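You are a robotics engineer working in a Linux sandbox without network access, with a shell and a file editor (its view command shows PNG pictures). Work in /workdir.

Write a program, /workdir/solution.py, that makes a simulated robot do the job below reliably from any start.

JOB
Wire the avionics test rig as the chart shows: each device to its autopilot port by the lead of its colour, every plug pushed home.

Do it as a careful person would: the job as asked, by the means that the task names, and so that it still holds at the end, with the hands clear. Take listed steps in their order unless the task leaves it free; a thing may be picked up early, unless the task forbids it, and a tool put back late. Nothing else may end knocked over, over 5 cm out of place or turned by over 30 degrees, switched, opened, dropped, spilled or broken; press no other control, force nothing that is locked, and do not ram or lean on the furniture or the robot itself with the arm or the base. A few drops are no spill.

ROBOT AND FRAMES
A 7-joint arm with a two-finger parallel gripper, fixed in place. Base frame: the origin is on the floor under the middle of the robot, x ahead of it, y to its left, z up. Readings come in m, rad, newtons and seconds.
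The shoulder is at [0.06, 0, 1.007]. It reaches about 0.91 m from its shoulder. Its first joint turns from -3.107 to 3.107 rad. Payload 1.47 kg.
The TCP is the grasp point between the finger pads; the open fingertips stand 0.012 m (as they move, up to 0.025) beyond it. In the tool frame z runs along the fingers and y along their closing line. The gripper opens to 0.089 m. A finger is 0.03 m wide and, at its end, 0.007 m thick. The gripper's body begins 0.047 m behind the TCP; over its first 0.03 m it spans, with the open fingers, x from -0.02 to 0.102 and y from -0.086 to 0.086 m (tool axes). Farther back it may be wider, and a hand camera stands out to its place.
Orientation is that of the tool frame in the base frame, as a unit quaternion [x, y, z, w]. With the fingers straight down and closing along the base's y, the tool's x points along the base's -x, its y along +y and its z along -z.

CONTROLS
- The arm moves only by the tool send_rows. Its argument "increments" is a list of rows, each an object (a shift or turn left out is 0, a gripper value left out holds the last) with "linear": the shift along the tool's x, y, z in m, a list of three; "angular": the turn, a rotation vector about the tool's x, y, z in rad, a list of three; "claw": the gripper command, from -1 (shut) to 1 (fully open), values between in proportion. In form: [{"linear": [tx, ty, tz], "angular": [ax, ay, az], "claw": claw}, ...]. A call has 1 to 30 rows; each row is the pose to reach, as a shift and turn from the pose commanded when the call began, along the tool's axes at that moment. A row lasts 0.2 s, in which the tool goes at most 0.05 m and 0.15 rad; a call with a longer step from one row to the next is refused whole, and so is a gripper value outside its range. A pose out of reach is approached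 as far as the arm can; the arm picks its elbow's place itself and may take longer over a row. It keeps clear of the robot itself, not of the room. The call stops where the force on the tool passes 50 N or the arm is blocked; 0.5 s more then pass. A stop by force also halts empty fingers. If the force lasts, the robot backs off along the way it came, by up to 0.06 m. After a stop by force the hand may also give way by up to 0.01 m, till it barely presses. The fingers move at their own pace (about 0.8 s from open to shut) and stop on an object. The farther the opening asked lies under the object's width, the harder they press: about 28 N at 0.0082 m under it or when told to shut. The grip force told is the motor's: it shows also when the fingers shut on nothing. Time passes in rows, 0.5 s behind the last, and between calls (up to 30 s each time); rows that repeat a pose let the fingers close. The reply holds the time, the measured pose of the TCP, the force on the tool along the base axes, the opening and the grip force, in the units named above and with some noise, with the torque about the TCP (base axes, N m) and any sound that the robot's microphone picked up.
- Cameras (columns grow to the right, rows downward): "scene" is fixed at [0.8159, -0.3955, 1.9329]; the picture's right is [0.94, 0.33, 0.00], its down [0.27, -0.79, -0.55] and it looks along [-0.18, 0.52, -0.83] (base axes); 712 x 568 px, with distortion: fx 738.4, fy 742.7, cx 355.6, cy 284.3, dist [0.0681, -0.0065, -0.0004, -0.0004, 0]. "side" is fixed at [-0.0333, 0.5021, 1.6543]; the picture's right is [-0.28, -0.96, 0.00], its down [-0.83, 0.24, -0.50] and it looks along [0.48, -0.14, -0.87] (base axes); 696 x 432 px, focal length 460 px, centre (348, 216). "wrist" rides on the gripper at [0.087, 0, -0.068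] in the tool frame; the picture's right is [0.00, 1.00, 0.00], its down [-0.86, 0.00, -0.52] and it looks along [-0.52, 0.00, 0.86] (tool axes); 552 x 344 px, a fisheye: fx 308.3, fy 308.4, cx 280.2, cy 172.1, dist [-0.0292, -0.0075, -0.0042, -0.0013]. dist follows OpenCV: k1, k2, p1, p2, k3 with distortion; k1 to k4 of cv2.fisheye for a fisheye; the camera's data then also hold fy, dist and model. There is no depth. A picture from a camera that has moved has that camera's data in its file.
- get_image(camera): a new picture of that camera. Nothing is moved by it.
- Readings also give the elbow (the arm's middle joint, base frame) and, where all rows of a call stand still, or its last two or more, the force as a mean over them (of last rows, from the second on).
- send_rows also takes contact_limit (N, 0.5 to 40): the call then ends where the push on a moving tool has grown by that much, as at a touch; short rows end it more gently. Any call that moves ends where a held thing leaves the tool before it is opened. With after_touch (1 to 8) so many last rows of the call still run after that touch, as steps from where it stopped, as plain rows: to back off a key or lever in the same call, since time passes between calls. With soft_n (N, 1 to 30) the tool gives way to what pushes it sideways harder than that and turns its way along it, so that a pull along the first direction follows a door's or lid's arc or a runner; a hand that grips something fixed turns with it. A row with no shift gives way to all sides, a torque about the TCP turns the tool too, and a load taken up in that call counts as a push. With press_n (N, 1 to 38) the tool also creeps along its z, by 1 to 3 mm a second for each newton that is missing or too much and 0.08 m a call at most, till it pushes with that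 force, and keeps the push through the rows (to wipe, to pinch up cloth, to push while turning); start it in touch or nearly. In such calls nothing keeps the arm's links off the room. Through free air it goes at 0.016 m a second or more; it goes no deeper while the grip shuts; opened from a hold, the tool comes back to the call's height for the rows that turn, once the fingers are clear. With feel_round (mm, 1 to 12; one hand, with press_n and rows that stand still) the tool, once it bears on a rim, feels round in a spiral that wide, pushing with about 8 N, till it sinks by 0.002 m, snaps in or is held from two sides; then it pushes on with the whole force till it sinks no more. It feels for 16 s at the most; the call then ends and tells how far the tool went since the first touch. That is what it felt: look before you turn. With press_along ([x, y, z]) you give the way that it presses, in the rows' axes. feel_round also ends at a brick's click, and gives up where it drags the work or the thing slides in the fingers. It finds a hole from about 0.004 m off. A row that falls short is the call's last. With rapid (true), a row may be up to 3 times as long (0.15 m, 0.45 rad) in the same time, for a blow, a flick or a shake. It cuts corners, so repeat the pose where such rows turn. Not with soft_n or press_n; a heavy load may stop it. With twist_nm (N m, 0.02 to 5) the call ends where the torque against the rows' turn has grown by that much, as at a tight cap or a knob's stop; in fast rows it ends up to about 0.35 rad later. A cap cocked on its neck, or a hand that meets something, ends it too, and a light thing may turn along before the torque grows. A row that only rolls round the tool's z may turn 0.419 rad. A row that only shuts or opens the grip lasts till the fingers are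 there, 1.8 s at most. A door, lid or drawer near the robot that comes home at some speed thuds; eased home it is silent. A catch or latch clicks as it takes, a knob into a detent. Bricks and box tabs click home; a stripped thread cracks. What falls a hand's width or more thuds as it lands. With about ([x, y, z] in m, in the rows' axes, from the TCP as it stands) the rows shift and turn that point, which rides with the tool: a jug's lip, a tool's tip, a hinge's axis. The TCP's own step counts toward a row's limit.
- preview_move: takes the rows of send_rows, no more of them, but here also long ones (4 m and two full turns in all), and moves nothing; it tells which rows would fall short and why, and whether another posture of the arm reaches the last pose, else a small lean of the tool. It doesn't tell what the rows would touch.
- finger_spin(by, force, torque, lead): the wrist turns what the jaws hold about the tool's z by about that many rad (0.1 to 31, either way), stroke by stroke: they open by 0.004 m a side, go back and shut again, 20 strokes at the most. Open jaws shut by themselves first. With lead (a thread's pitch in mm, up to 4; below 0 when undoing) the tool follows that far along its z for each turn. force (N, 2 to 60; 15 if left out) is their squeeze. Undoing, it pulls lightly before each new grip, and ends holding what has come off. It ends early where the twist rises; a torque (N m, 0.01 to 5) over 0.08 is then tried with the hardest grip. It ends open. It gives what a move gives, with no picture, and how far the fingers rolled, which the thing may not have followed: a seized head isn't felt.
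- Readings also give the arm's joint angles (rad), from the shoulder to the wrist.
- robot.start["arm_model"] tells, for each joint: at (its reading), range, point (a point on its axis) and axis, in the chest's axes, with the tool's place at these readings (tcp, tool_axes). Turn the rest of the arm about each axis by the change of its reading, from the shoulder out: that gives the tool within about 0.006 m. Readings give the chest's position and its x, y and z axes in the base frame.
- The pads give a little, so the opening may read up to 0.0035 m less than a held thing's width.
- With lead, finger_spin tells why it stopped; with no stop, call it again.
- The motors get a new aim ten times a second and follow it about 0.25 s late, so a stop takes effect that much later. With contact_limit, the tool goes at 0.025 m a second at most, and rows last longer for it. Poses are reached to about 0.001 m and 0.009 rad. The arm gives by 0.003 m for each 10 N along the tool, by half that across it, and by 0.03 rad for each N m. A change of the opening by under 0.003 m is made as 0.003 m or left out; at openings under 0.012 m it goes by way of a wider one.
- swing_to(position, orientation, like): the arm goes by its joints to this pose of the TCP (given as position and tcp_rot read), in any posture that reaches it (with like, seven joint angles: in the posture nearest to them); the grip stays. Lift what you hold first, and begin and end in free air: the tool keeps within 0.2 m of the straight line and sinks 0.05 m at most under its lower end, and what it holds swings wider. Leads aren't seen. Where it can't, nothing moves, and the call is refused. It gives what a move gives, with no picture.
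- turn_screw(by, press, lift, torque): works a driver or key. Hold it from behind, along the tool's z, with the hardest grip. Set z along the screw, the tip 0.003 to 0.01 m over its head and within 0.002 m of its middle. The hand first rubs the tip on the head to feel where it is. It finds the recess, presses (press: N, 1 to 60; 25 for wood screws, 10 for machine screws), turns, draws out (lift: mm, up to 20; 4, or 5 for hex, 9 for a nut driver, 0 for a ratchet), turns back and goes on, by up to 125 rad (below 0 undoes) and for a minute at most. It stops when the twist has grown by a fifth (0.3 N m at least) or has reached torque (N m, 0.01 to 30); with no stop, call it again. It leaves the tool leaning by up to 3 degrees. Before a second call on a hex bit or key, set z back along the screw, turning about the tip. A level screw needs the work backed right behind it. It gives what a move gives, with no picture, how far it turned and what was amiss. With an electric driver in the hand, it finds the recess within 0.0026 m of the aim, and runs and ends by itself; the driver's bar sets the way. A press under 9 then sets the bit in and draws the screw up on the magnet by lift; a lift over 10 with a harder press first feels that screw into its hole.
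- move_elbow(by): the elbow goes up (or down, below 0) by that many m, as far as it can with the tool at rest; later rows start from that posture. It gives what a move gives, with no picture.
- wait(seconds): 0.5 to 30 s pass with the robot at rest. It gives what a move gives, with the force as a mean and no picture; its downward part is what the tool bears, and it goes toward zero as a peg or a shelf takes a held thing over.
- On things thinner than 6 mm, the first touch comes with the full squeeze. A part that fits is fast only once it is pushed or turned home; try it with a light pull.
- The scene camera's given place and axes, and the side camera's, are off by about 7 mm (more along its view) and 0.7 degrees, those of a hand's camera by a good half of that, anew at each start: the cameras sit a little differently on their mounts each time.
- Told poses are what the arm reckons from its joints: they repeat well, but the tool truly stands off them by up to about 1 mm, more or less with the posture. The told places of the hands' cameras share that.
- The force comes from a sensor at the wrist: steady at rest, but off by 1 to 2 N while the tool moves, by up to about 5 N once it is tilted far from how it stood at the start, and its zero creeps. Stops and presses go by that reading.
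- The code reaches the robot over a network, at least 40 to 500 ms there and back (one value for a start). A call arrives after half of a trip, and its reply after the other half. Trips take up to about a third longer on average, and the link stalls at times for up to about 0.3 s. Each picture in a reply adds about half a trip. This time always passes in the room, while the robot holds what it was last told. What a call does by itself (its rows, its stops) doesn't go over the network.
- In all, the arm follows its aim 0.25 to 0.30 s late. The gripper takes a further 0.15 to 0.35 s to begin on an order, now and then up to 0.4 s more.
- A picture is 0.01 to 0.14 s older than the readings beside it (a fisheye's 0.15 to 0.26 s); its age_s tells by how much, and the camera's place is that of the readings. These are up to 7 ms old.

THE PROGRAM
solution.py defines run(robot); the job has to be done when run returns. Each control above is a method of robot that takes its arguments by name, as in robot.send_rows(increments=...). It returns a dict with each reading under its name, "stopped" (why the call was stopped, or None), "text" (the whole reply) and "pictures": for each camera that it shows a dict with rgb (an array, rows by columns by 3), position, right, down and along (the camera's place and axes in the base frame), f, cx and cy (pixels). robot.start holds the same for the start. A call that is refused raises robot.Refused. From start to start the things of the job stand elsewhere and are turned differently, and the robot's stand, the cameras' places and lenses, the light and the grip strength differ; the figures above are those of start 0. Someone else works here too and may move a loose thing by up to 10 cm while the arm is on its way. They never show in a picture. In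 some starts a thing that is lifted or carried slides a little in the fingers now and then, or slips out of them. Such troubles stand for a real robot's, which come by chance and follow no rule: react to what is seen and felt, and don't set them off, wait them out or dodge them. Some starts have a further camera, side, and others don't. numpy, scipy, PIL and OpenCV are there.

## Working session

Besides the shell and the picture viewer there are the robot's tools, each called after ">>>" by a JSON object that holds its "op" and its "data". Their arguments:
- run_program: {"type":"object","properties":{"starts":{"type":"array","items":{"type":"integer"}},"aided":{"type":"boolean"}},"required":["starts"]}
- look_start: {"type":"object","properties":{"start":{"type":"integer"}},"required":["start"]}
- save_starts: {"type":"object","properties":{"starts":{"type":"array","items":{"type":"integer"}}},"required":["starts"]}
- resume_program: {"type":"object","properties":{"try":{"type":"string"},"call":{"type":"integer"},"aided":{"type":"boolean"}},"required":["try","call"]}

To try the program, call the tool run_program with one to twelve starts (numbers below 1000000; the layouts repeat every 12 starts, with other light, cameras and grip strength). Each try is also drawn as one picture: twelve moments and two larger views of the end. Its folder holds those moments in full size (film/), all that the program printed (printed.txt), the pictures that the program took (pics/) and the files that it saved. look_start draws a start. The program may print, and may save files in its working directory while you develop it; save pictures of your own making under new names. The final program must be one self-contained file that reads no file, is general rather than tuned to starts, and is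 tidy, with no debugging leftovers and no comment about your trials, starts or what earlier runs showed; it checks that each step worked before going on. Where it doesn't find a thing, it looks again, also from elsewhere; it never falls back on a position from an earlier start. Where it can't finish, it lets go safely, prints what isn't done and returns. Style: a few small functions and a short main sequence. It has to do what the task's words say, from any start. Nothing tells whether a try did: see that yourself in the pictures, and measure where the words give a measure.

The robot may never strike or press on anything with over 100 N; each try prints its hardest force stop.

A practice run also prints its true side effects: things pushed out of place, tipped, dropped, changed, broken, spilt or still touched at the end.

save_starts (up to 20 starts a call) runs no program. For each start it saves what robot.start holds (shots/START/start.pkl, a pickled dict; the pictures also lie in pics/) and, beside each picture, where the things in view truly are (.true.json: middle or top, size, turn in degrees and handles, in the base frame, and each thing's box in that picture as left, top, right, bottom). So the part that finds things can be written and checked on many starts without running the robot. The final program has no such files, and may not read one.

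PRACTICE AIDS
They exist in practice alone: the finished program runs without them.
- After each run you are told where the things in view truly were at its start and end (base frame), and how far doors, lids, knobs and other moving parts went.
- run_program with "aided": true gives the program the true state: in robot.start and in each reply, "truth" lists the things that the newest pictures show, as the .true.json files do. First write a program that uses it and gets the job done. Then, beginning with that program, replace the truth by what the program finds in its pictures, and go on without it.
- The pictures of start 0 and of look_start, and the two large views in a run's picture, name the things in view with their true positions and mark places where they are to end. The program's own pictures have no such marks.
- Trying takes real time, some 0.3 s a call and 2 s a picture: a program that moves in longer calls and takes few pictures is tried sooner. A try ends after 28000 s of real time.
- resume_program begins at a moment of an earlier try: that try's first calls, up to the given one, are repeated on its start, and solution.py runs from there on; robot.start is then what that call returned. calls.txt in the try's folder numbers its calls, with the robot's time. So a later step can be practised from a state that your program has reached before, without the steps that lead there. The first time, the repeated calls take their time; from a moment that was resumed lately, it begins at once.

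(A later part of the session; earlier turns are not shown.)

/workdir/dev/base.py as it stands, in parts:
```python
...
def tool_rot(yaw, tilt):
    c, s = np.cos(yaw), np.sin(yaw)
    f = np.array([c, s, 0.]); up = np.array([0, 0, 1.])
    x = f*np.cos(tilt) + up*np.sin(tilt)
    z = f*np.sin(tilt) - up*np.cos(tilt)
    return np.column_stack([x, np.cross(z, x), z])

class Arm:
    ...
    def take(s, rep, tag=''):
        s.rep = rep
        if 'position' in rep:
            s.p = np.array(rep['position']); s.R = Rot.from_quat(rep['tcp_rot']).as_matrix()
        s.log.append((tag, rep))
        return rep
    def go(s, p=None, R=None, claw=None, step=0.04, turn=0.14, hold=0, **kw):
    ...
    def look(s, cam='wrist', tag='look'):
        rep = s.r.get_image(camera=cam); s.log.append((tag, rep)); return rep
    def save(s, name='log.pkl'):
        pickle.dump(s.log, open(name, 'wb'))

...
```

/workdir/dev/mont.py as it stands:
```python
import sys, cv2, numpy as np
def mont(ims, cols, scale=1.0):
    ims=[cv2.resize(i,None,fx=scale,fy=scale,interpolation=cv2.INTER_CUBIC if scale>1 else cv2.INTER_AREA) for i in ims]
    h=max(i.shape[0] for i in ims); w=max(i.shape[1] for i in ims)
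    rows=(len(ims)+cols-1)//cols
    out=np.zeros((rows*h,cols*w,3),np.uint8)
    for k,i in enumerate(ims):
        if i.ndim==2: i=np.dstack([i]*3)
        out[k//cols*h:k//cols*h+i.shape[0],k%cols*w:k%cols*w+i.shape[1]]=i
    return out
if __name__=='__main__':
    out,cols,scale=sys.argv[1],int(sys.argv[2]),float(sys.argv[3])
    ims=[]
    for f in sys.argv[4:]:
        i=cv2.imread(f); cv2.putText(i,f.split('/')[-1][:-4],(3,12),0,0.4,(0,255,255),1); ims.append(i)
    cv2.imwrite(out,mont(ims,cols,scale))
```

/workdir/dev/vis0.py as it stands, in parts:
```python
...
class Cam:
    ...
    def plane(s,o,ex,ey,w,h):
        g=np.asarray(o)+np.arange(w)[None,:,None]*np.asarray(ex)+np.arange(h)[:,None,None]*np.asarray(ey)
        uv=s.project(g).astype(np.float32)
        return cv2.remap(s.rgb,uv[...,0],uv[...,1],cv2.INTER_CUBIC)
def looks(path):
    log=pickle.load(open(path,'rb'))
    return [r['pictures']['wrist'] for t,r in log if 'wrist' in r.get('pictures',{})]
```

View /workdir/tmp/a.png

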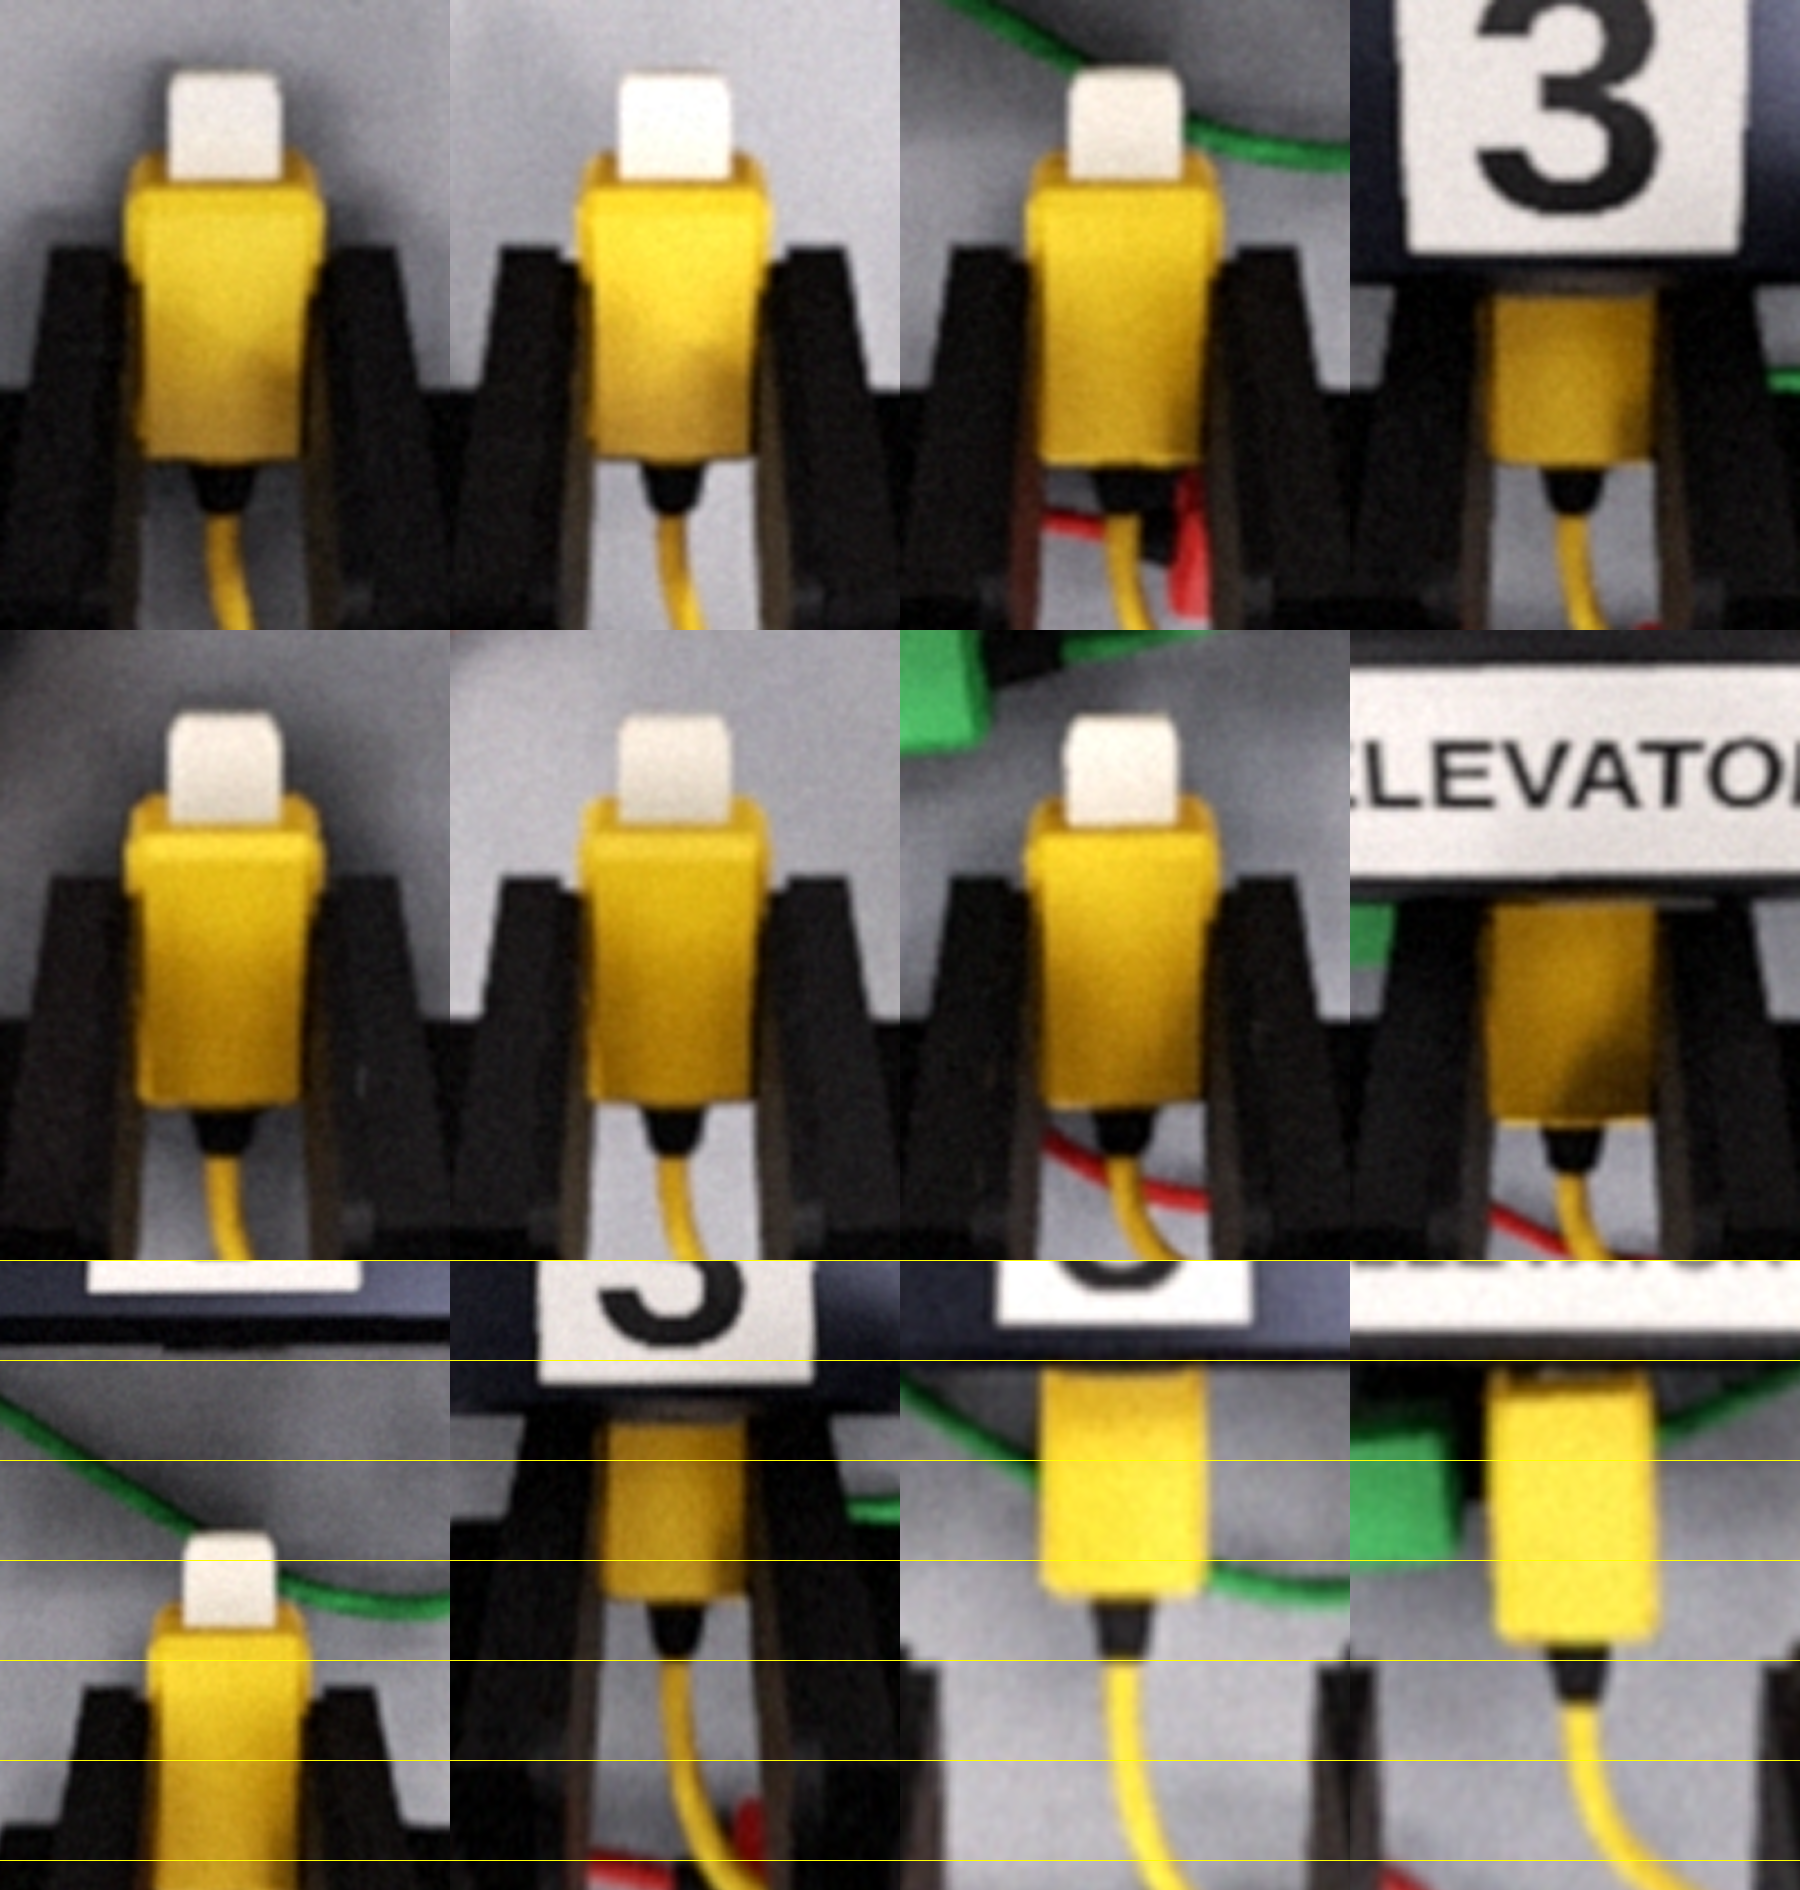

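```bash
cd /workdir; sed -n 8,16p runs/004_start3/calls.txt; cat > dev/e3.py <<'EOF'
def run(robot):
    a = Arm(robot); D = np.radians
    th = D(15); claw = lambda w: w/0.0889*2-1
    R = tool_rot(0, th)
    g = np.array([0.5215, 0.0008, 0.7838])
    def st(r): return (np.round((a.p-g)*1000,1), r.get('mean force', r['wrist_force']), r['torque'], r.get('heard'), np.degrees(Rot.from_matrix(a.R).as_euler('ZYX')).round(1))
    for dy, dz in ((0,0),(1,0),(2,0),(3,0),(5,0),(-1,0),(-2,0),(-3,0),(0,1),(0,2),(0,3),(0,-1),(0,-2),(0,-3)):
        o = g+np.array([0,dy,dz])/1000
        a.go(o, R); r = a.go(o, R); print(dy, dz, 'pre', st(r))
        r = a.go(o+[0.011,0,0], R, step=0.001, contact_limit=5); print('   touch', st(r), bool(r['stopped']))
        a.go(a.p-[0.008,0,0], R)
    a.go(g, R); a.go(g, R)
    for k in range(1, 22):
        rows = [dict(linear=list(R.T@[0.001,0,0]))]*3
        r = a.take(robot.send_rows(increments=rows)); print(k, st(r))
        if r['wrist_force'][0] < -32: break
    a.look()
    a.go(claw=claw(0.024), hold=2)
    a.go(a.p+[-0.003,0,0.06], R); a.look()
    a.save()
EOF
cat dev/base.py dev/e3.py > solution.py
```

```text
8 13.8 s send_rows
9 14.2 s get_image
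10 18.2 s send_rows
11 19.4 s send_rows
12 20.9 s send_rows
13 21.3 s get_image
14 21.7 s get_image
15 23.0 s send_rows
16 25.2 s send_rows
```

>>> {"op": "resume_program", "data": {"try": "runs/004_start3", "call": 12, "aided": true}}

```text
start 3: the program ran to its end; ended at 145 s after 83 calls; force stops 0; side effects: none; picture: runs/005_start3/film.png
truly, at the start (base frame, m): orange lead middle [0.413, -0.257, 0.732]; orange plug middle [0.414, -0.078, 0.736], turned 0.0 degrees; orange plug middle [0.412, -0.436, 0.736], turned 180.0 degrees; yellow lead middle [0.507, -0.279, 0.732]; yellow plug middle [0.481, -0.102, 0.736], turned 8.0 degrees; yellow plug middle [0.532, -0.457, 0.736], turned -172.0 degrees; purple lead middle [0.362, -0.265, 0.732]; purple plug middle [0.357, -0.085, 0.736], turned 2.0 degrees; purple plug middle [0.367, -0.444, 0.736], turned -178.0 degrees; white lead middle [0.414, 0.195, 0.732]; white plug middle [0.422, 0.374, 0.736], turned -3.0 degrees; white plug middle [0.406, 0.016, 0.736], turned 177.0 degrees; blue lead middle [0.352, 0.163, 0.732]; blue plug middle [0.358, 0.342, 0.736], turned -2.0 degrees; blue plug middle [0.346, -0.017, 0.736], turned 178.0 degrees; green lead middle [0.532, 0.086, 0.732]
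truly, at the end (base frame, m): orange lead middle [0.413, -0.257, 0.732]; orange plug middle [0.414, -0.078, 0.736], turned 0.0 degrees; orange plug middle [0.412, -0.436, 0.736], turned 180.0 degrees; yellow lead middle [0.51, -0.101, 0.745]; yellow plug middle [0.453, -0.09, 0.736], turned 27.0 degrees; yellow plug middle [0.547, 0.001, 0.761], turned -90.0 degrees; purple lead middle [0.362, -0.265, 0.732]; purple plug middle [0.357, -0.085, 0.736], turned 2.0 degrees; purple plug middle [0.367, -0.444, 0.736], turned -178.0 degrees; white lead middle [0.414, 0.195, 0.732]; white plug middle [0.422, 0.374, 0.736], turned -3.0 degrees; white plug middle [0.406, 0.016, 0.736], turned 177.0 degrees; blue lead middle [0.352, 0.163, 0.732]; blue plug middle [0.358, 0.342, 0.736], turned -2.0 degrees; blue plug middle [0.346, -0.017, 0.736], turned 178.0 degrees; green lead middle [0.532, 0.086, 0.732]
02, -0.04, -0.03], None, array([-1.000e-01, -1.480e+01, -1.799e+02])) True
1 (array([ 1.2, -0.7,  0.6]), [-0.55, -0.09, -0.67], [0.01, -0.08, -0.01], None, array([-1.00e-01, -1.53e+01, -1.80e+02]))
2 (array([2.3, 0.1, 0.4]), [-0.47, 0.13, -0.68], [-0.04, -0.07, -0.03], None, array([-1.00e-01, -1.53e+01, -1.80e+02]))
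3 (array([ 3.3, -0.4,  0.3]), [-0.43, -0.02, -0.76], [-0.02, -0.11, -0.02], None, array([-1.00e-01, -1.53e+01, -1.80e+02]))
4 (array([ 4.2, -0.5,  0.3]), [-0.65, 0.14, -0.78], [-0.03, -0.11, -0.03], None, array([-1.00e-01, -1.53e+01, -1.80e+02]))
5 (array([ 5.3, -0.9,  0.3]), [-0.67, 0.13, -0.64], [-0.04, -0.1, -0.03], None, array([-1.00e-01, -1.53e+01, -1.80e+02]))
6 (array([ 6.4, -0.2,  1. ]), [-1.54, -0.04, 1.51], [-0.05, -0.09, -0.04], None, array([-1.00e-01, -1.54e+01, -1.80e+02]))
7 (array([ 6.6, -0.2,  0.9]), [-2.84, 0.38, 3.36], [-0.01, -0.11, -0.02], None, array([  0. , -15.4, 180. ]))
8 (array([ 7.1, -0.3,  1.2]), [-4.36, 0.44, 4.35], [-0.03, -0.14, -0.03], None, array([  0. , -15.4, 180. ]))
9 (array([ 7.3, -0.1,  1.2]), [-5.74, -0.41, 4.99], [-0.06, -0.14, -0.06], None, array([-1.000e-01, -1.530e+01,  1.799e+02]))
10 (array([7.5, 0.2, 1.2]), [-7.42, -0.2, 5.87], [-0.03, -0.16, -0.05], None, array([-1.000e-01, -1.520e+01,  1.799e+02]))
11 (array([8.9, 0.2, 1.3]), [-7.83, 0.06, 6.02], [-0.03, -0.16, -0.03], None, array([  0. , -15.2, 179.9]))
12 (array([9.2, 0.2, 1.3]), [-9.29, 0.03, 6.78], [-0.03, -0.13, -0.04], None, array([  0. , -15.1, 179.9]))
13 (array([9.2, 0.2, 1.3]), [-9.98, -0.02, 7.1], [-0.03, -0.15, -0.04], None, array([  0. , -15.1, 179.9]))
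14 (array([10.2,  0. ,  1.3]), [-11.45, 0.27, 8.03], [-0.01, -0.16, -0.02], None, array([  0. , -15.1, 179.9]))
15 (array([12. ,  0. ,  1.2]), [-10.13, 0.48, 7.63], [-0.08, -0.1, -0.04], None, array([  0. , -15.2, 179.9]))
16 (array([12. ,  0.1,  1.2]), [-10.16, 0.27, 7.26], [-0.07, -0.08, -0.04], None, array([  0. , -15.1, 179.9]))
17 (array([13.8,  0. ,  1.1]), [-9.71, 0.45, 6.82], [-0.08, -0.12, -0.04], 'snap', array([  0. , -15.2, 179.9]))
18 (array([13.8,  0. ,  1.1]), [-12.19, 0.43, 8.11], [-0.07, -0.17, -0.05], None, array([  0. , -15.2, 179.9]))
19 (array([13.9,  0. ,  1.1]), [-14.22, 0.78, 9.08], [-0.06, -0.16, -0.05], None, array([  0. , -15.1, 179.9]))
20 (array([13.9,  0.1,  1.1]), [-18.04, -0.35, 12.6], [-0.05, -0.15, -0.01], None, array([  0. , -15.1, 179.9]))
21 (array([14. ,  0.1,  1.1]), [-18.85, 0.05, 11.37], [-0.1, -0.12, -0.05], None, array([  0. , -14.8, 179.9]))
```

```bash
cd /workdir; cut -c1-130 runs/005_start3/printed.txt | head -28
```

```text
0 0 pre (array([-0.2, -0.1,  0.8]), [-0.6, 0.4, -0.5], [-0.06, -0.08, -0.04], None, array([ 1.000e-01, -1.460e+01, -1.797e+02]))
   touch (array([ 7.1, -0.3,  0.2]), [-0.9, -0.1, -0.7], [0.04, -0.11, -0.01], None, array([   0.2,  -15.2, -179.9])) True
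1 0 pre (array([0. , 1. , 0.1]), [-0.5, -0.2, -0.5], [0.02, -0.07, -0.01], None, array([  -0.3,  -15.1, -179.9]))
   touch (array([8. , 0.6, 0.2]), [0.0, 0.6, -1.0], [-0.07, -0.15, -0.03], None, array([  -0.4,  -14.9, -180. ])) True
2 0 pre (array([-0.2,  2. ,  0. ]), [-0.4, 0.1, -0.8], [-0.02, -0.08, -0.03], None, array([ 1.000e-01, -1.510e+01, -1.799e+02]))
   touch (array([5.1, 1.5, 0. ]), [-0.2, 0.1, -0.1], [-0.01, -0.07, -0.02], None, array([ 1.000e-01, -1.510e+01, -1.799e+02])) Tru
3 0 pre (array([0.1, 2.5, 0.6]), [0.1, 0.4, -0.5], [-0.07, 0.01, -0.04], None, array([ 1.000e-01, -1.490e+01, -1.799e+02]))
   touch (array([ 5.3,  3.8, -0.7]), [-1.5, -0.2, -0.3], [0.04, -0.12, 0.0], None, array([  0.2, -14.9, 180. ])) True
5 0 pre (array([-0.9,  5.5, -0.6]), [-0.1, 0.2, -0.3], [-0.05, -0.01, -0.03], None, array([ -0.3, -14.9, 179.9]))
   touch (array([ 5.6,  5.2, -1.4]), [-0.8, -0.1, -0.3], [0.02, -0.08, -0.01], None, array([  0.4, -14.5, 180. ])) True
-1 0 pre (array([-0.6, -1. , -0.2]), [-0.6, 0.1, -0.5], [-0.03, -0.09, -0.03], None, array([  0. , -15.4, 179.6]))
   touch (array([ 6.3, -0.6,  0.1]), [-1.0, 0.2, -0.3], [-0.05, -0.13, -0.03], None, array([-1.000e-01, -1.490e+01,  1.798e+02])) 
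-2 0 pre (array([-0.5, -2.5,  0.1]), [-0.8, 0.0, -0.3], [-0.02, -0.11, -0.03], None, array([-1.000e-01, -1.510e+01, -1.797e+02]))
   touch (array([ 5.9, -1.6, -0.1]), [-0.5, 2.3, -0.3], [-0.02, -0.09, 0.02], None, array([  -0. ,  -15.2, -179.6])) True
-3 0 pre (array([-0.2, -3.5,  0.2]), [-0.4, -0.1, -0.7], [0.0, -0.06, -0.02], None, array([  -0. ,  -15.1, -179.9]))
   touch (array([ 5.6, -3.2, -1. ]), [-0.2, 0.2, 0.0], [-0.02, 0.04, -0.03], None, array([  -0. ,  -14.7, -179.9])) True
0 1 pre (array([-0.2, -0.3,  0.8]), [-0.6, 0.0, -0.3], [-0.02, -0.09, -0.02], None, array([  -0. ,  -14.7, -179.9]))
   touch (array([7.7, 0.2, 0.3]), [-1.5, -0.1, -0.6], [0.0, -0.13, -0.02], None, array([ -0.2, -14.8, 179.9])) True
0 2 pre (array([-0.3,  0.5,  2.4]), [-0.7, 0.0, -0.5], [-0.01, -0.11, -0.03], None, array([  -0.3,  -15.1, -179.6]))
   touch (array([6.7, 0.4, 1.3]), [1.2, -0.4, -0.7], [-0.03, -0.05, -0.04], None, array([ -0.2, -14.8, 179.9])) True
0 3 pre (array([-0.1, -0.3,  2.7]), [-0.9, 0.0, -1.1], [-0.03, -0.15, -0.02], None, array([ 1.00e-01, -1.48e+01,  1.80e+02]))
   touch (array([7.7, 0.4, 2.4]), [-1.4, 0.0, -0.8], [-0.04, -0.06, -0.03], None, array([ 1.000e-01, -1.460e+01,  1.799e+02])) Tru
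0 -1 pre (array([ 0.8,  0. , -1. ]), [-1.0, 0.6, -0.4], [-0.1, -0.13, -0.05], None, array([ 1.000e-01, -1.510e+01,  1.797e+02]))
   touch (array([ 5.7, -0.1, -1.8]), [-1.0, -0.1, -0.7], [0.01, -0.11, -0.01], None, array([ 1.000e-01, -1.480e+01,  1.797e+02])) 
0 -2 pre (array([ 0.3,  0.2, -1.6]), [-0.6, 0.0, -0.5], [-0.02, -0.09, -0.02], None, array([  -0. ,  -14.9, -179.8]))
   touch (array([ 5.6,  0.1, -2.3]), [-1.0, -0.3, -0.7], [0.06, -0.06, -0.01], None, array([ 1.000e-01, -1.480e+01,  1.795e+02])) 
0 -3 pre (array([ 0.8, -0.4, -3.2]), [-0.5, 0.6, -0.7], [-0.11, -0.07, -0.05], None, array([-1.000e-01, -1.480e+01, -1.799e+02]))
   touch (array([ 5.7,  0. , -2.7]), [-1.3, 0.3, -0.3], [-0.02, -0.04, -0.03], None, array([-1.000e-01, -1.480e+01, -1.799e+02])) 
```

```bash
cd /workdir; cat > dev/t5.py <<'EOF'
import sys,time; sys.path.insert(0,'dev')
from vis0 import *
from mont import mont
np.set_printoptions(precision=3,suppress=True,linewidth=150)
DEV=[.33,.275,.22,.165,-.165,-.23,-.305]; PORT=[.036*(3-i) for i in range(7)]
S=0.003
def template():
    x,y=np.meshgrid(np.arange(-0.009,0.045,0.001),np.arange(-0.345,0.366,0.001),indexing='ij')
    t=np.zeros(x.shape,np.float32); m=np.zeros(x.shape,bool)
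    for u in DEV:
        m|=(abs(y-u)<0.029)&(x<0.026); t[(abs(y-u)<0.024)&(abs(x-0.0125)<0.0083)]=1
    m|=abs(y)<0.13
    for u in PORT: t[(abs(y-u)<0.0115)&(abs(x-0.017)<0.0115)]=1
    t=np.where(m,t-t[m].mean(),0).astype(np.float32)
    return cv2.resize(t,None,fx=0.001/S,fy=0.001/S,interpolation=cv2.INTER_AREA),cv2.resize(m.astype(np.float32),None,fx=0.001/S,fy=0.001/S,interpolation=cv2.INTER_AREA)
def find(c,z=0.782):
    T,M=template(); best=[]
    for yaw in np.radians(np.arange(-90,91,1.0)):
        f=np.array([np.cos(yaw),np.sin(yaw),0]); l=np.array([-f[1],f[0],0])
        o=f*0.25-l*0.8+[0,0,z]
        g=c.plane(o,l*S,f*S,int(1.6/S),int(0.75/S)).min(2).astype(np.float32)
        n=M.sum(); mean=cv2.matchTemplate(g,M,cv2.TM_CCORR)/n; var=cv2.matchTemplate(g*g,M,cv2.TM_CCORR)/n-mean**2
        r=cv2.matchTemplate(g,T,cv2.TM_CCORR)/np.sqrt((var+200)*n*(T*T).sum())
        i,j=np.unravel_index(r.argmax(),r.shape)
        best.append((r.max(),yaw,o+f*(i*S+0.008)+l*(j*S+0.344)))
    best.sort(key=lambda b:-b[0]); sec=[b for b in best if np.linalg.norm(b[2]-best[0][2])>0.03][0]
    return best[0],sec[0]
ims=[];out={}
for i in range(12):
    s=pickle.load(open(f'shots/{i}/start.pkl','rb')); c=Cam(s['pictures']['scene'])
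    t=time.time(); (sc,yaw,p),sec=find(c)
    f=np.array([np.cos(yaw),np.sin(yaw),0]); l=np.array([-f[1],f[0],0]); p[2]=0
    sh=np.array([0.06,0,0]); 
    print(i,round(sc,2),round(sec,2),np.degrees(yaw).round(),p,'shoulder in rig',((sh-p)@f).round(3),((sh-p)@l).round(3),'reach',[np.linalg.norm(p+l*u-f*0.018-sh).round(3) for u in (0.33,0,-0.305)],round(time.time()-t,1))
    out[i]=(yaw,p)
    im=c.plane(p+f*0.1+l*0.52+[0,0,0.737],-l*0.0015,-f*0.0015,700,260)[:,:,::-1].copy()
    cv2.line(im,(0,67),(700,67),(0,255,255),1); cv2.putText(im,str(i),(3,20),0,0.7,(0,255,255),2); ims.append(im)
cv2.imwrite('tmp/a.png',mont(ims,2,1.3)); pickle.dump(out,open('tmp/rigs.pkl','wb'))
EOF
python3 dev/t5.py
```

```text
0 0.78 0.33 46.0 [0.604 0.405 0.   ] shoulder in rig -0.669 0.11 reach [np.float64(0.688), np.float64(0.661), np.float64(0.772)] 4.7
1 0.69 0.3 44.0 [0.592 0.359 0.   ] shoulder in rig -0.632 0.111 reach [np.float64(0.652), np.float64(0.624), np.float64(0.742)] 4.5
2 0.84 0.37 0.0 [ 0.708 -0.024  0.   ] shoulder in rig -0.648 0.024 reach [np.float64(0.7), np.float64(0.63), np.float64(0.711)] 5.0
3 0.71 0.36 0.0 [ 0.573 -0.015  0.   ] shoulder in rig -0.513 0.015 reach [np.float64(0.587), np.float64(0.495), np.float64(0.589)] 3.9
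4 0.54 0.33 0.0 [0.66  0.033 0.   ] shoulder in rig -0.6 -0.033 reach [np.float64(0.686), np.float64(0.583), np.float64(0.642)] 4.2
5 0.77 0.37 0.0 [0.543 0.045 0.   ] shoulder in rig -0.483 -0.045 reach [np.float64(0.597), np.float64(0.467), np.float64(0.533)] 4.2
6 0.65 0.32 -45.0 [ 0.448 -0.494  0.   ] shoulder in rig -0.624 0.075 reach [np.float64(0.657), np.float64(0.61), np.float64(0.715)] 5.3
7 0.75 0.38 45.0 [0.535 0.416 0.   ] shoulder in rig -0.63 0.042 reach [np.float64(0.676), np.float64(0.613), np.float64(0.703)] 4.9
8 0.64 0.29 1.0 [ 0.691 -0.042  0.   ] shoulder in rig -0.63 0.053 reach [np.float64(0.672), np.float64(0.614), np.float64(0.709)] 5.1
9 0.74 0.36 0.0 [ 0.708 -0.03   0.   ] shoulder in rig -0.648 0.03 reach [np.float64(0.698), np.float64(0.631), np.float64(0.714)] 4.5
10 0.64 0.24 -45.0 [ 0.439 -0.435  0.   ] shoulder in rig -0.576 0.039 reach [np.float64(0.629), np.float64(0.559), np.float64(0.655)] 5.1
11 0.74 0.31 0.0 [ 0.672 -0.039  0.   ] shoulder in rig -0.612 0.039 reach [np.float64(0.661), np.float64(0.595), np.float64(0.686)] 5.1
```

View /workdir/tmp/a.png

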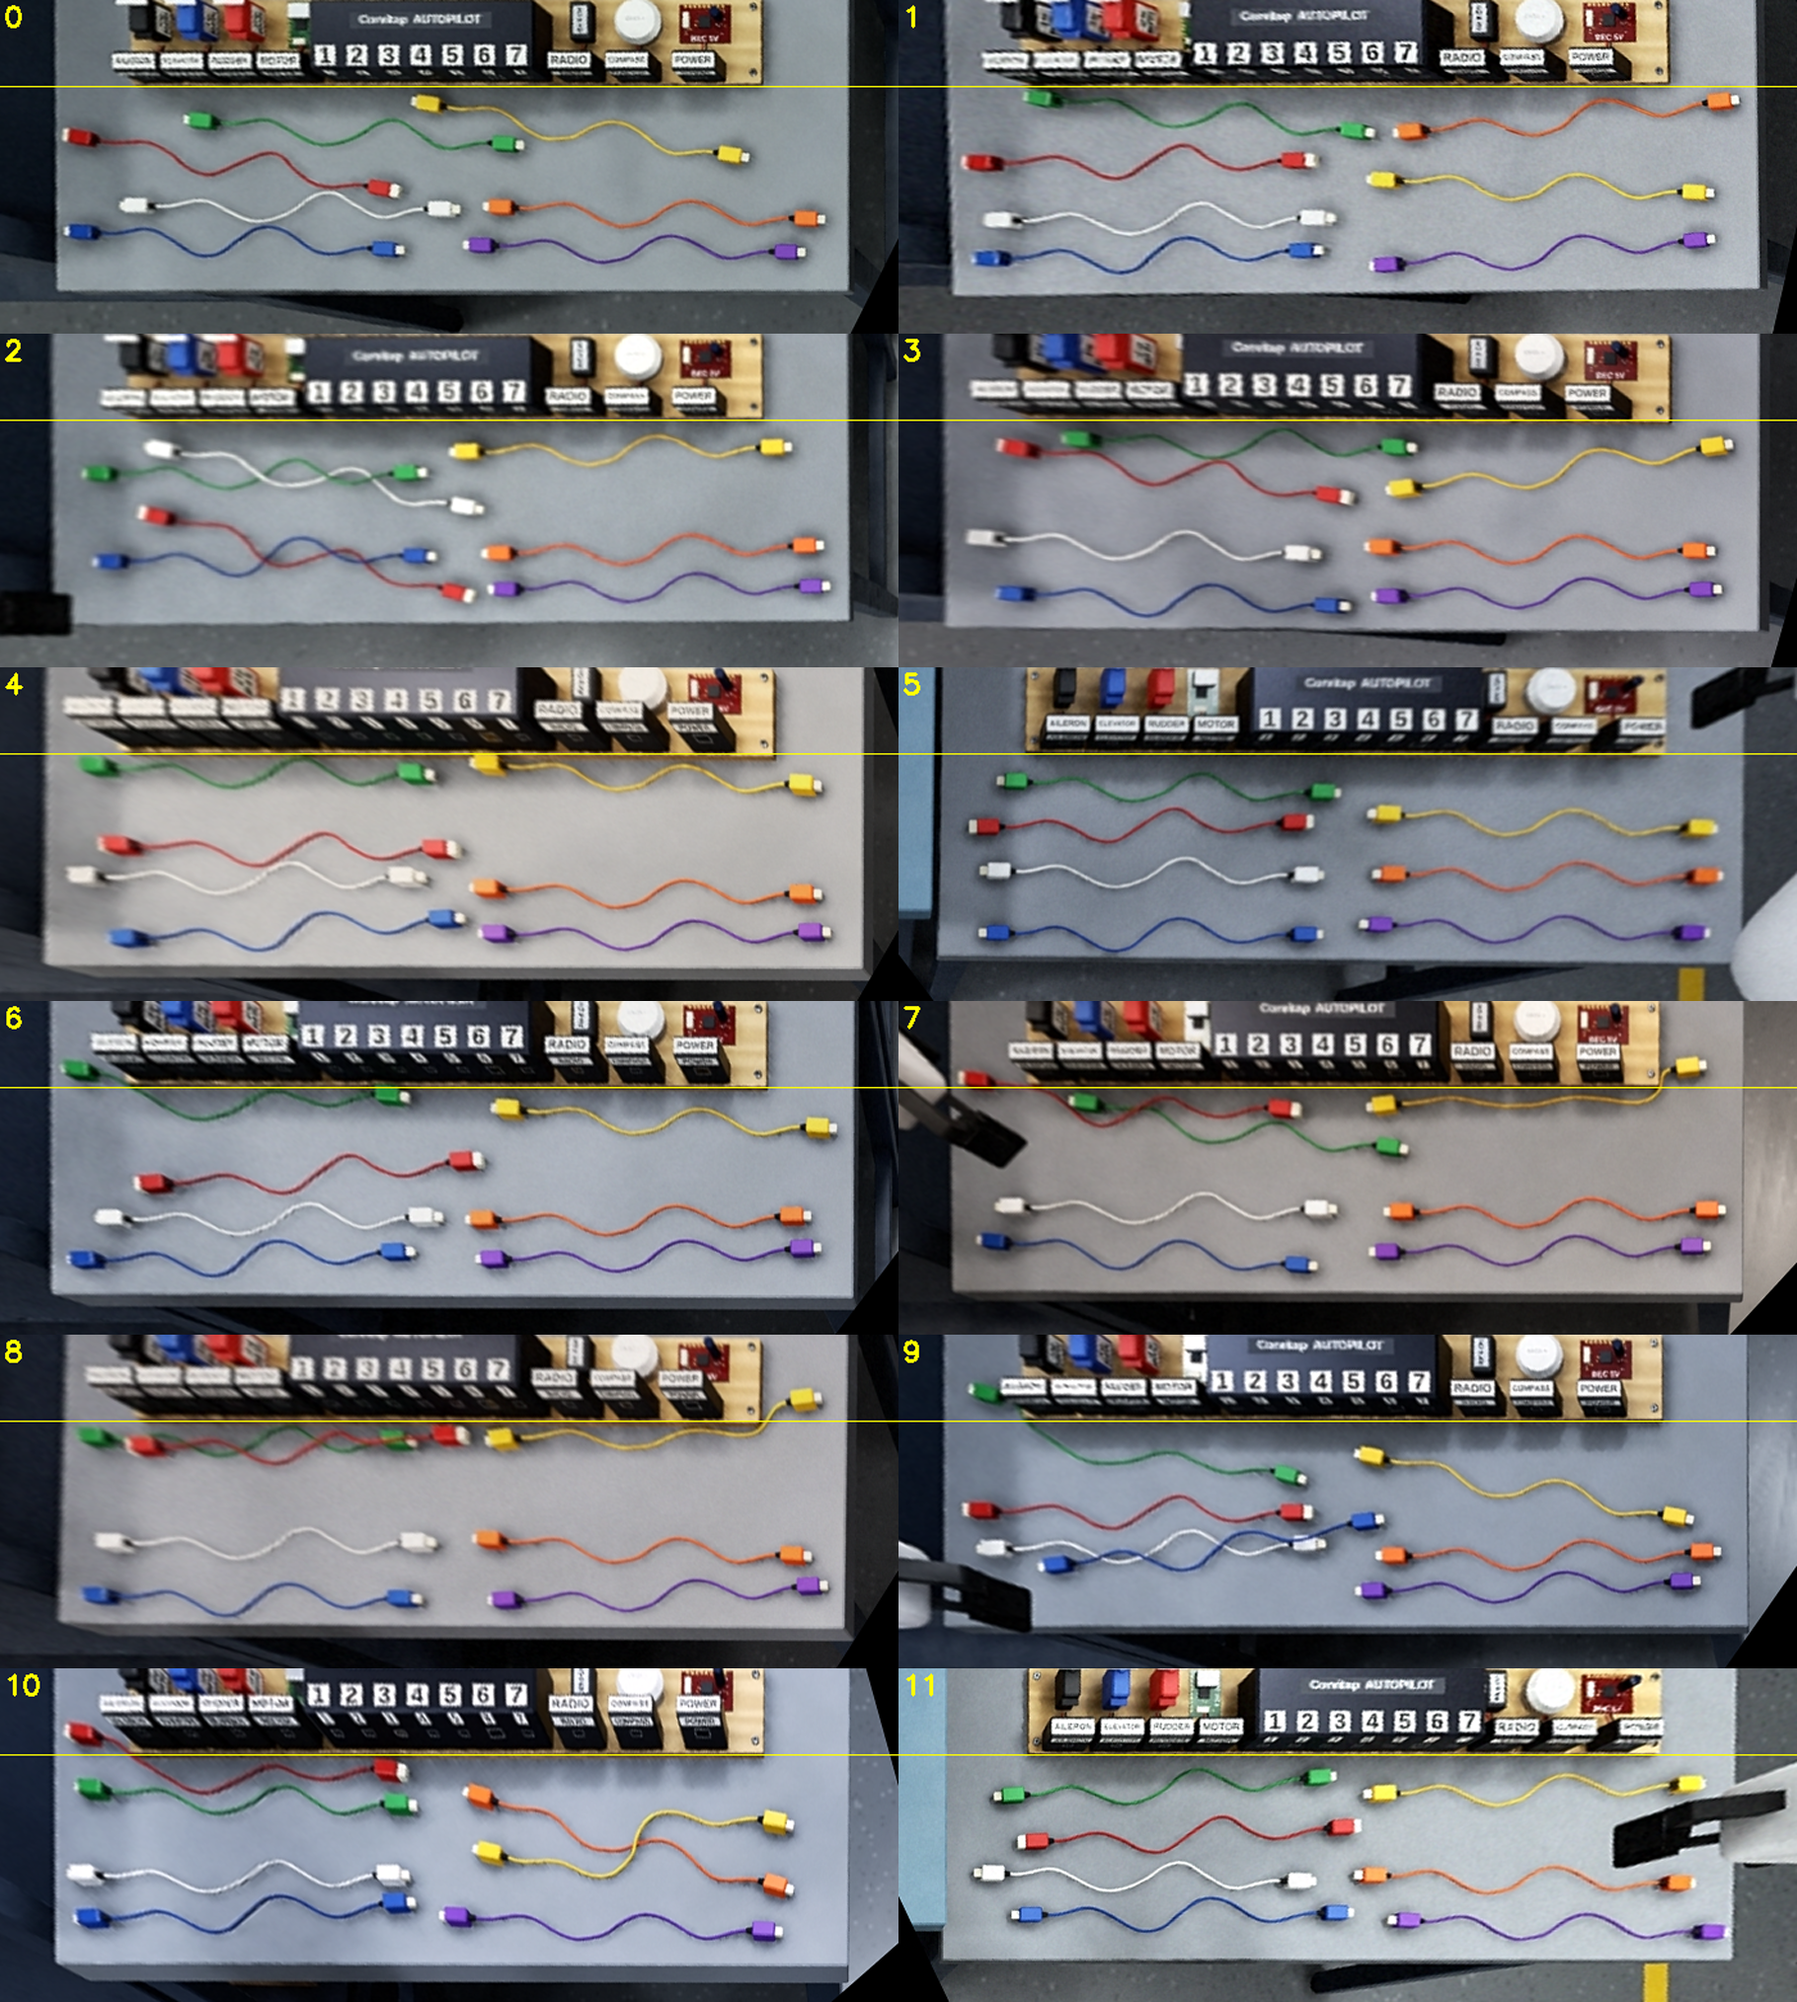

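```bash
cd /workdir; cat > dev/core0.py <<'EOF'
import cv2
import numpy as np
from scipy.optimize import least_squares
from scipy.spatial.transform import Rotation

DEG = np.pi / 180
DEVICE_Y = (0.33, 0.275, 0.22, 0.165, -0.165, -0.23, -0.305)
PORT_Y = tuple(0.036 * (3 - i) for i in range(7))
LABELS = [((0.0125, y, 0.0503), (0.0083, 0.024)) for y in DEVICE_Y] + \
         [((0.0168, y, 0.0553), (0.0115, 0.0115)) for y in PORT_Y]
SHOULDER = np.array([0.06, 0.0, 1.007])


def heading(yaw):
    return np.array([np.cos(yaw), np.sin(yaw), 0.0])


def spin(yaw):
    return Rotation.from_euler("z", yaw).as_matrix()


class View:
    def __init__(self, picture, frame, mount=np.zeros(6)):
        self.picture, self.rgb = picture, picture["rgb"]
        axes = Rotation.from_matrix(np.column_stack([picture[k] for k in ("right", "down", "along")]))
        back = spin(-frame[3])
        self.place = back @ (picture["position"] + axes.apply(mount[:3]) - frame[:3])
        self.axes = back @ (axes * Rotation.from_rotvec(mount[3:])).as_matrix()

    def project(self, points):
        p = self.picture
        q = (np.asarray(points) - self.place) @ self.axes
        k = p.get("dist", np.zeros(5))
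        off = np.hypot(q[..., 0], q[..., 1]) + 1e-12
        angle = np.minimum(np.arctan2(off, q[..., 2]), 1.3)
        if p.get("model") == "fisheye":
            radius = angle * np.polyval([k[3], k[2], k[1], k[0], 1], angle ** 2)
        else:
            r = np.tan(np.minimum(angle, 1.0))
            radius = r * np.polyval([k[4], k[1], k[0], 1], r ** 2)
        return q[..., :2] * (radius / off)[..., None] * (p["f"], p.get("fy", p["f"])) + (p["cx"], p["cy"])

    def sample(self, points, image=None):
        uv = self.project(points).astype(np.float32)
        return cv2.remap(self.rgb if image is None else image, uv[..., 0], uv[..., 1], cv2.INTER_LINEAR)


def grid(xs, ys, z):
    return np.stack(np.broadcast_arrays(xs[:, None], ys[None, :], z), -1)


def match_rig(view, frame, yaws, reach=(0.4, 0.8), step=0.003):
    fine = grid(np.arange(-0.009, 0.045, 0.001), np.arange(-0.345, 0.366, 0.001), 0)
    white, known = np.zeros(fine.shape[:2], np.float32), abs(fine[..., 1]) < 0.13
    for centre, half in LABELS:
        gap = abs(fine[..., :2] - centre[:2]) - half
        white[gap.max(-1) < 0] = 1
        known |= (gap[..., 1] < 0.005) & (fine[..., 0] < 0.026)
    pattern, known = (cv2.resize(np.float32(a), None, fx=0.001 / step, fy=0.001 / step, interpolation=cv2.INTER_AREA)
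                      for a in ((white - white[known].mean()) * known, known))
    grey, best = view.rgb.min(2).astype(np.float32), (0, None)
    for yaw in yaws:
        points = grid(np.arange(0.25, 1.0, step), np.arange(-0.8, 0.8, step), 0.052) @ spin(yaw).T
        flat = view.sample(points, grey)
        mean, square = (cv2.matchTemplate(a, known, cv2.TM_CCORR) / known.sum() for a in (flat, flat ** 2))
        score = cv2.matchTemplate(flat, pattern, cv2.TM_CCORR) / np.sqrt(
            (square - mean ** 2 + 200) * known.sum() * (pattern ** 2).sum())
        at = np.unravel_index(score.argmax(), score.shape)
        if score[at] > best[0]:
            origin = points[at] + spin(yaw) @ (0.008, 0.344, -0.052)
            best = (score[at], np.r_[frame[:3] + spin(frame[3]) @ origin, frame[3] + yaw])
    return best


def tool_axes(yaw, tilt, lean=0):
    return Rotation.from_euler("ZXY", [yaw, lean + np.pi, tilt]).as_matrix()


class Hand:
    def __init__(self, robot, frame):
        self.robot, self.frame = robot, frame
        self.log = []
        self.take(robot.start)
        self.aim = (self.p, self.R)

    def take(self, reply):
        self.reply = reply
        self.p, self.R = np.array(reply["position"]), Rotation.from_quat(reply["tcp_rot"]).as_matrix()
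        self.log.append(('move', reply))
        return reply

    def base(self, p, R):
        return self.frame[:3] + spin(self.frame[3]) @ p, spin(self.frame[3]) @ R

    def swing(self, p, yaw, tilt):
        p, R = self.base(np.array(p), tool_axes(yaw, tilt))
        b = np.arctan2(p[1], p[0] - 0.06)
        r = self.take(self.robot.swing_to(position=p.tolist(), orientation=Rotation.from_matrix(R).as_quat().tolist(),
                                          like=[b, 0.1, 0, 2.1, 0, 0.8, b - yaw - self.frame[3]]))
        print('swing', r['time_s'], r['joint angles'], r['stopped'])

    def go(self, p, yaw, tilt, width=None, hold=1, **kw):
        p, R = self.base(np.array(p), tool_axes(yaw, tilt))
        d = self.R.T @ (p - self.p); w = Rotation.from_matrix(self.R.T @ R).as_rotvec()
        n = int(max(1, np.ceil(np.linalg.norm(d) / 0.04), np.ceil(np.linalg.norm(w) / 0.14)))
        rows = [dict(linear=(d * min(k, n) / n).tolist(), angular=(w * min(k, n) / n).tolist()) for k in range(1, n + 1 + hold)]
        if width is not None:
            for r in rows: r['claw'] = min(1, width / 0.0889 * 2 - 1)
        r = self.take(self.robot.send_rows(increments=rows, **kw))
        print('go', r['time_s'], r['joint angles'], r['stopped'], r.get('out of reach, approached as far as the arm can', ''))

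    def look(self, tag):
        r = self.robot.get_image(camera='wrist'); r['pose'] = self.reply; self.log.append((tag, r)); return r
EOF
cat > dev/e4.py <<'EOF'
import pickle, time
def run(robot):
    t0 = time.time()
    f0 = np.array([0, 0, 0.73, 0.])
    sc, frame = match_rig(View(robot.start['pictures']['scene'], f0), f0, np.arange(-90, 91, 1.5) * DEG)
    print(sc, frame)
    h = Hand(robot, frame); T = 15 * DEG
    h.swing((-0.15, 0, 0.23), 0, T); r = h.look('over')
    sc, frame = match_rig(View(r['pictures']['wrist'], f0), f0, frame[3] + np.arange(-3, 3.1, 0.5) * DEG); print(sc, frame)
    h.frame = frame
    h.go((-0.15, 0.25, 0.2), 0, T); h.look('over')
    h.go((-0.07, 0.22, 0.09), 0, T, width=0.06, hold=3); h.look('near')
    h.go((-0.06, 0, 0.08), 0, T, width=0.016, hold=3); h.look('near')
    h.go((-0.07, -0.2, 0.09), 0, T, width=0.03, hold=3); h.look('near')
    h.go((-0.15, -0.25, 0.2), 0, T, width=0.089); h.look('over')
    h.go((-0.05, 0.05, 0.11), -90 * DEG, T); h.look('turn')
    h.go((-0.05, 0.0, 0.11), 0, T)
    h.go((-0.05, -0.05, 0.11), 90 * DEG, T); h.look('turn')
    for name in ('purple plug', 'white plug'):
        ts = [t for t in r['truth'] if t['name'] == name]
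        ps = [spin(-frame[3]) @ (np.array(t['centre']) - frame[:3]) for t in ts]
        k = int(np.argmin([abs(p[1]) for p in ps])); p = ps[k]
        yaw = ((ts[k]['yaw'] + 90) * DEG - frame[3] + np.pi) % (2 * np.pi) - np.pi
        q = p - 0.013 * heading(yaw)
        if name[0] == 'w': h.go((-0.12, 0, 0.11), 0, T)
        h.go((*(q - 0.04 * heading(yaw))[:2], 0.09), yaw, T, width=0.03, hold=3); h.look('hover')
        h.go((*q[:2], 0.045), yaw, T); h.look('hover')
        if name[0] == 'p':
            h.go((*q[:2], 0.034), yaw, T, hold=0)
            h.go((*q[:2], 0.02), yaw, T, contact_limit=3, hold=0); h.look('touch')
        h.go((*q[:2], 0.11), yaw, T)
    pickle.dump((frame, h.log), open('log.pkl', 'wb'))
    print('real', t0, time.time())
EOF
cat dev/core0.py dev/e4.py > solution.py; python3 -c "
import sys; sys.path.insert(0,'dev')
from core0 import *
from base import tool_rot
print(abs(tool_axes(0.4,0.3)-tool_rot(0.4,0.3)).max())
import pickle,time
for i in (0,6):
    t=time.time();s=pickle.load(open(f'shots/{i}/start.pkl','rb')); f0=np.array([0,0,.73,0]); print(match_rig(View(s['pictures']['scene'],f0),f0,np.arange(-90,91,1.5)*DEG),time.time()-t)
"
```

```text
1.249000902703301e-16
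(np.float32(0.7737561), array([0.60475463, 0.4062928 , 0.73      , 0.8115781 ])) 2.5456531047821045
(np.float32(0.67201954), array([ 0.44759859, -0.49426764,  0.73      , -0.78539816])) 2.9373433589935303
```

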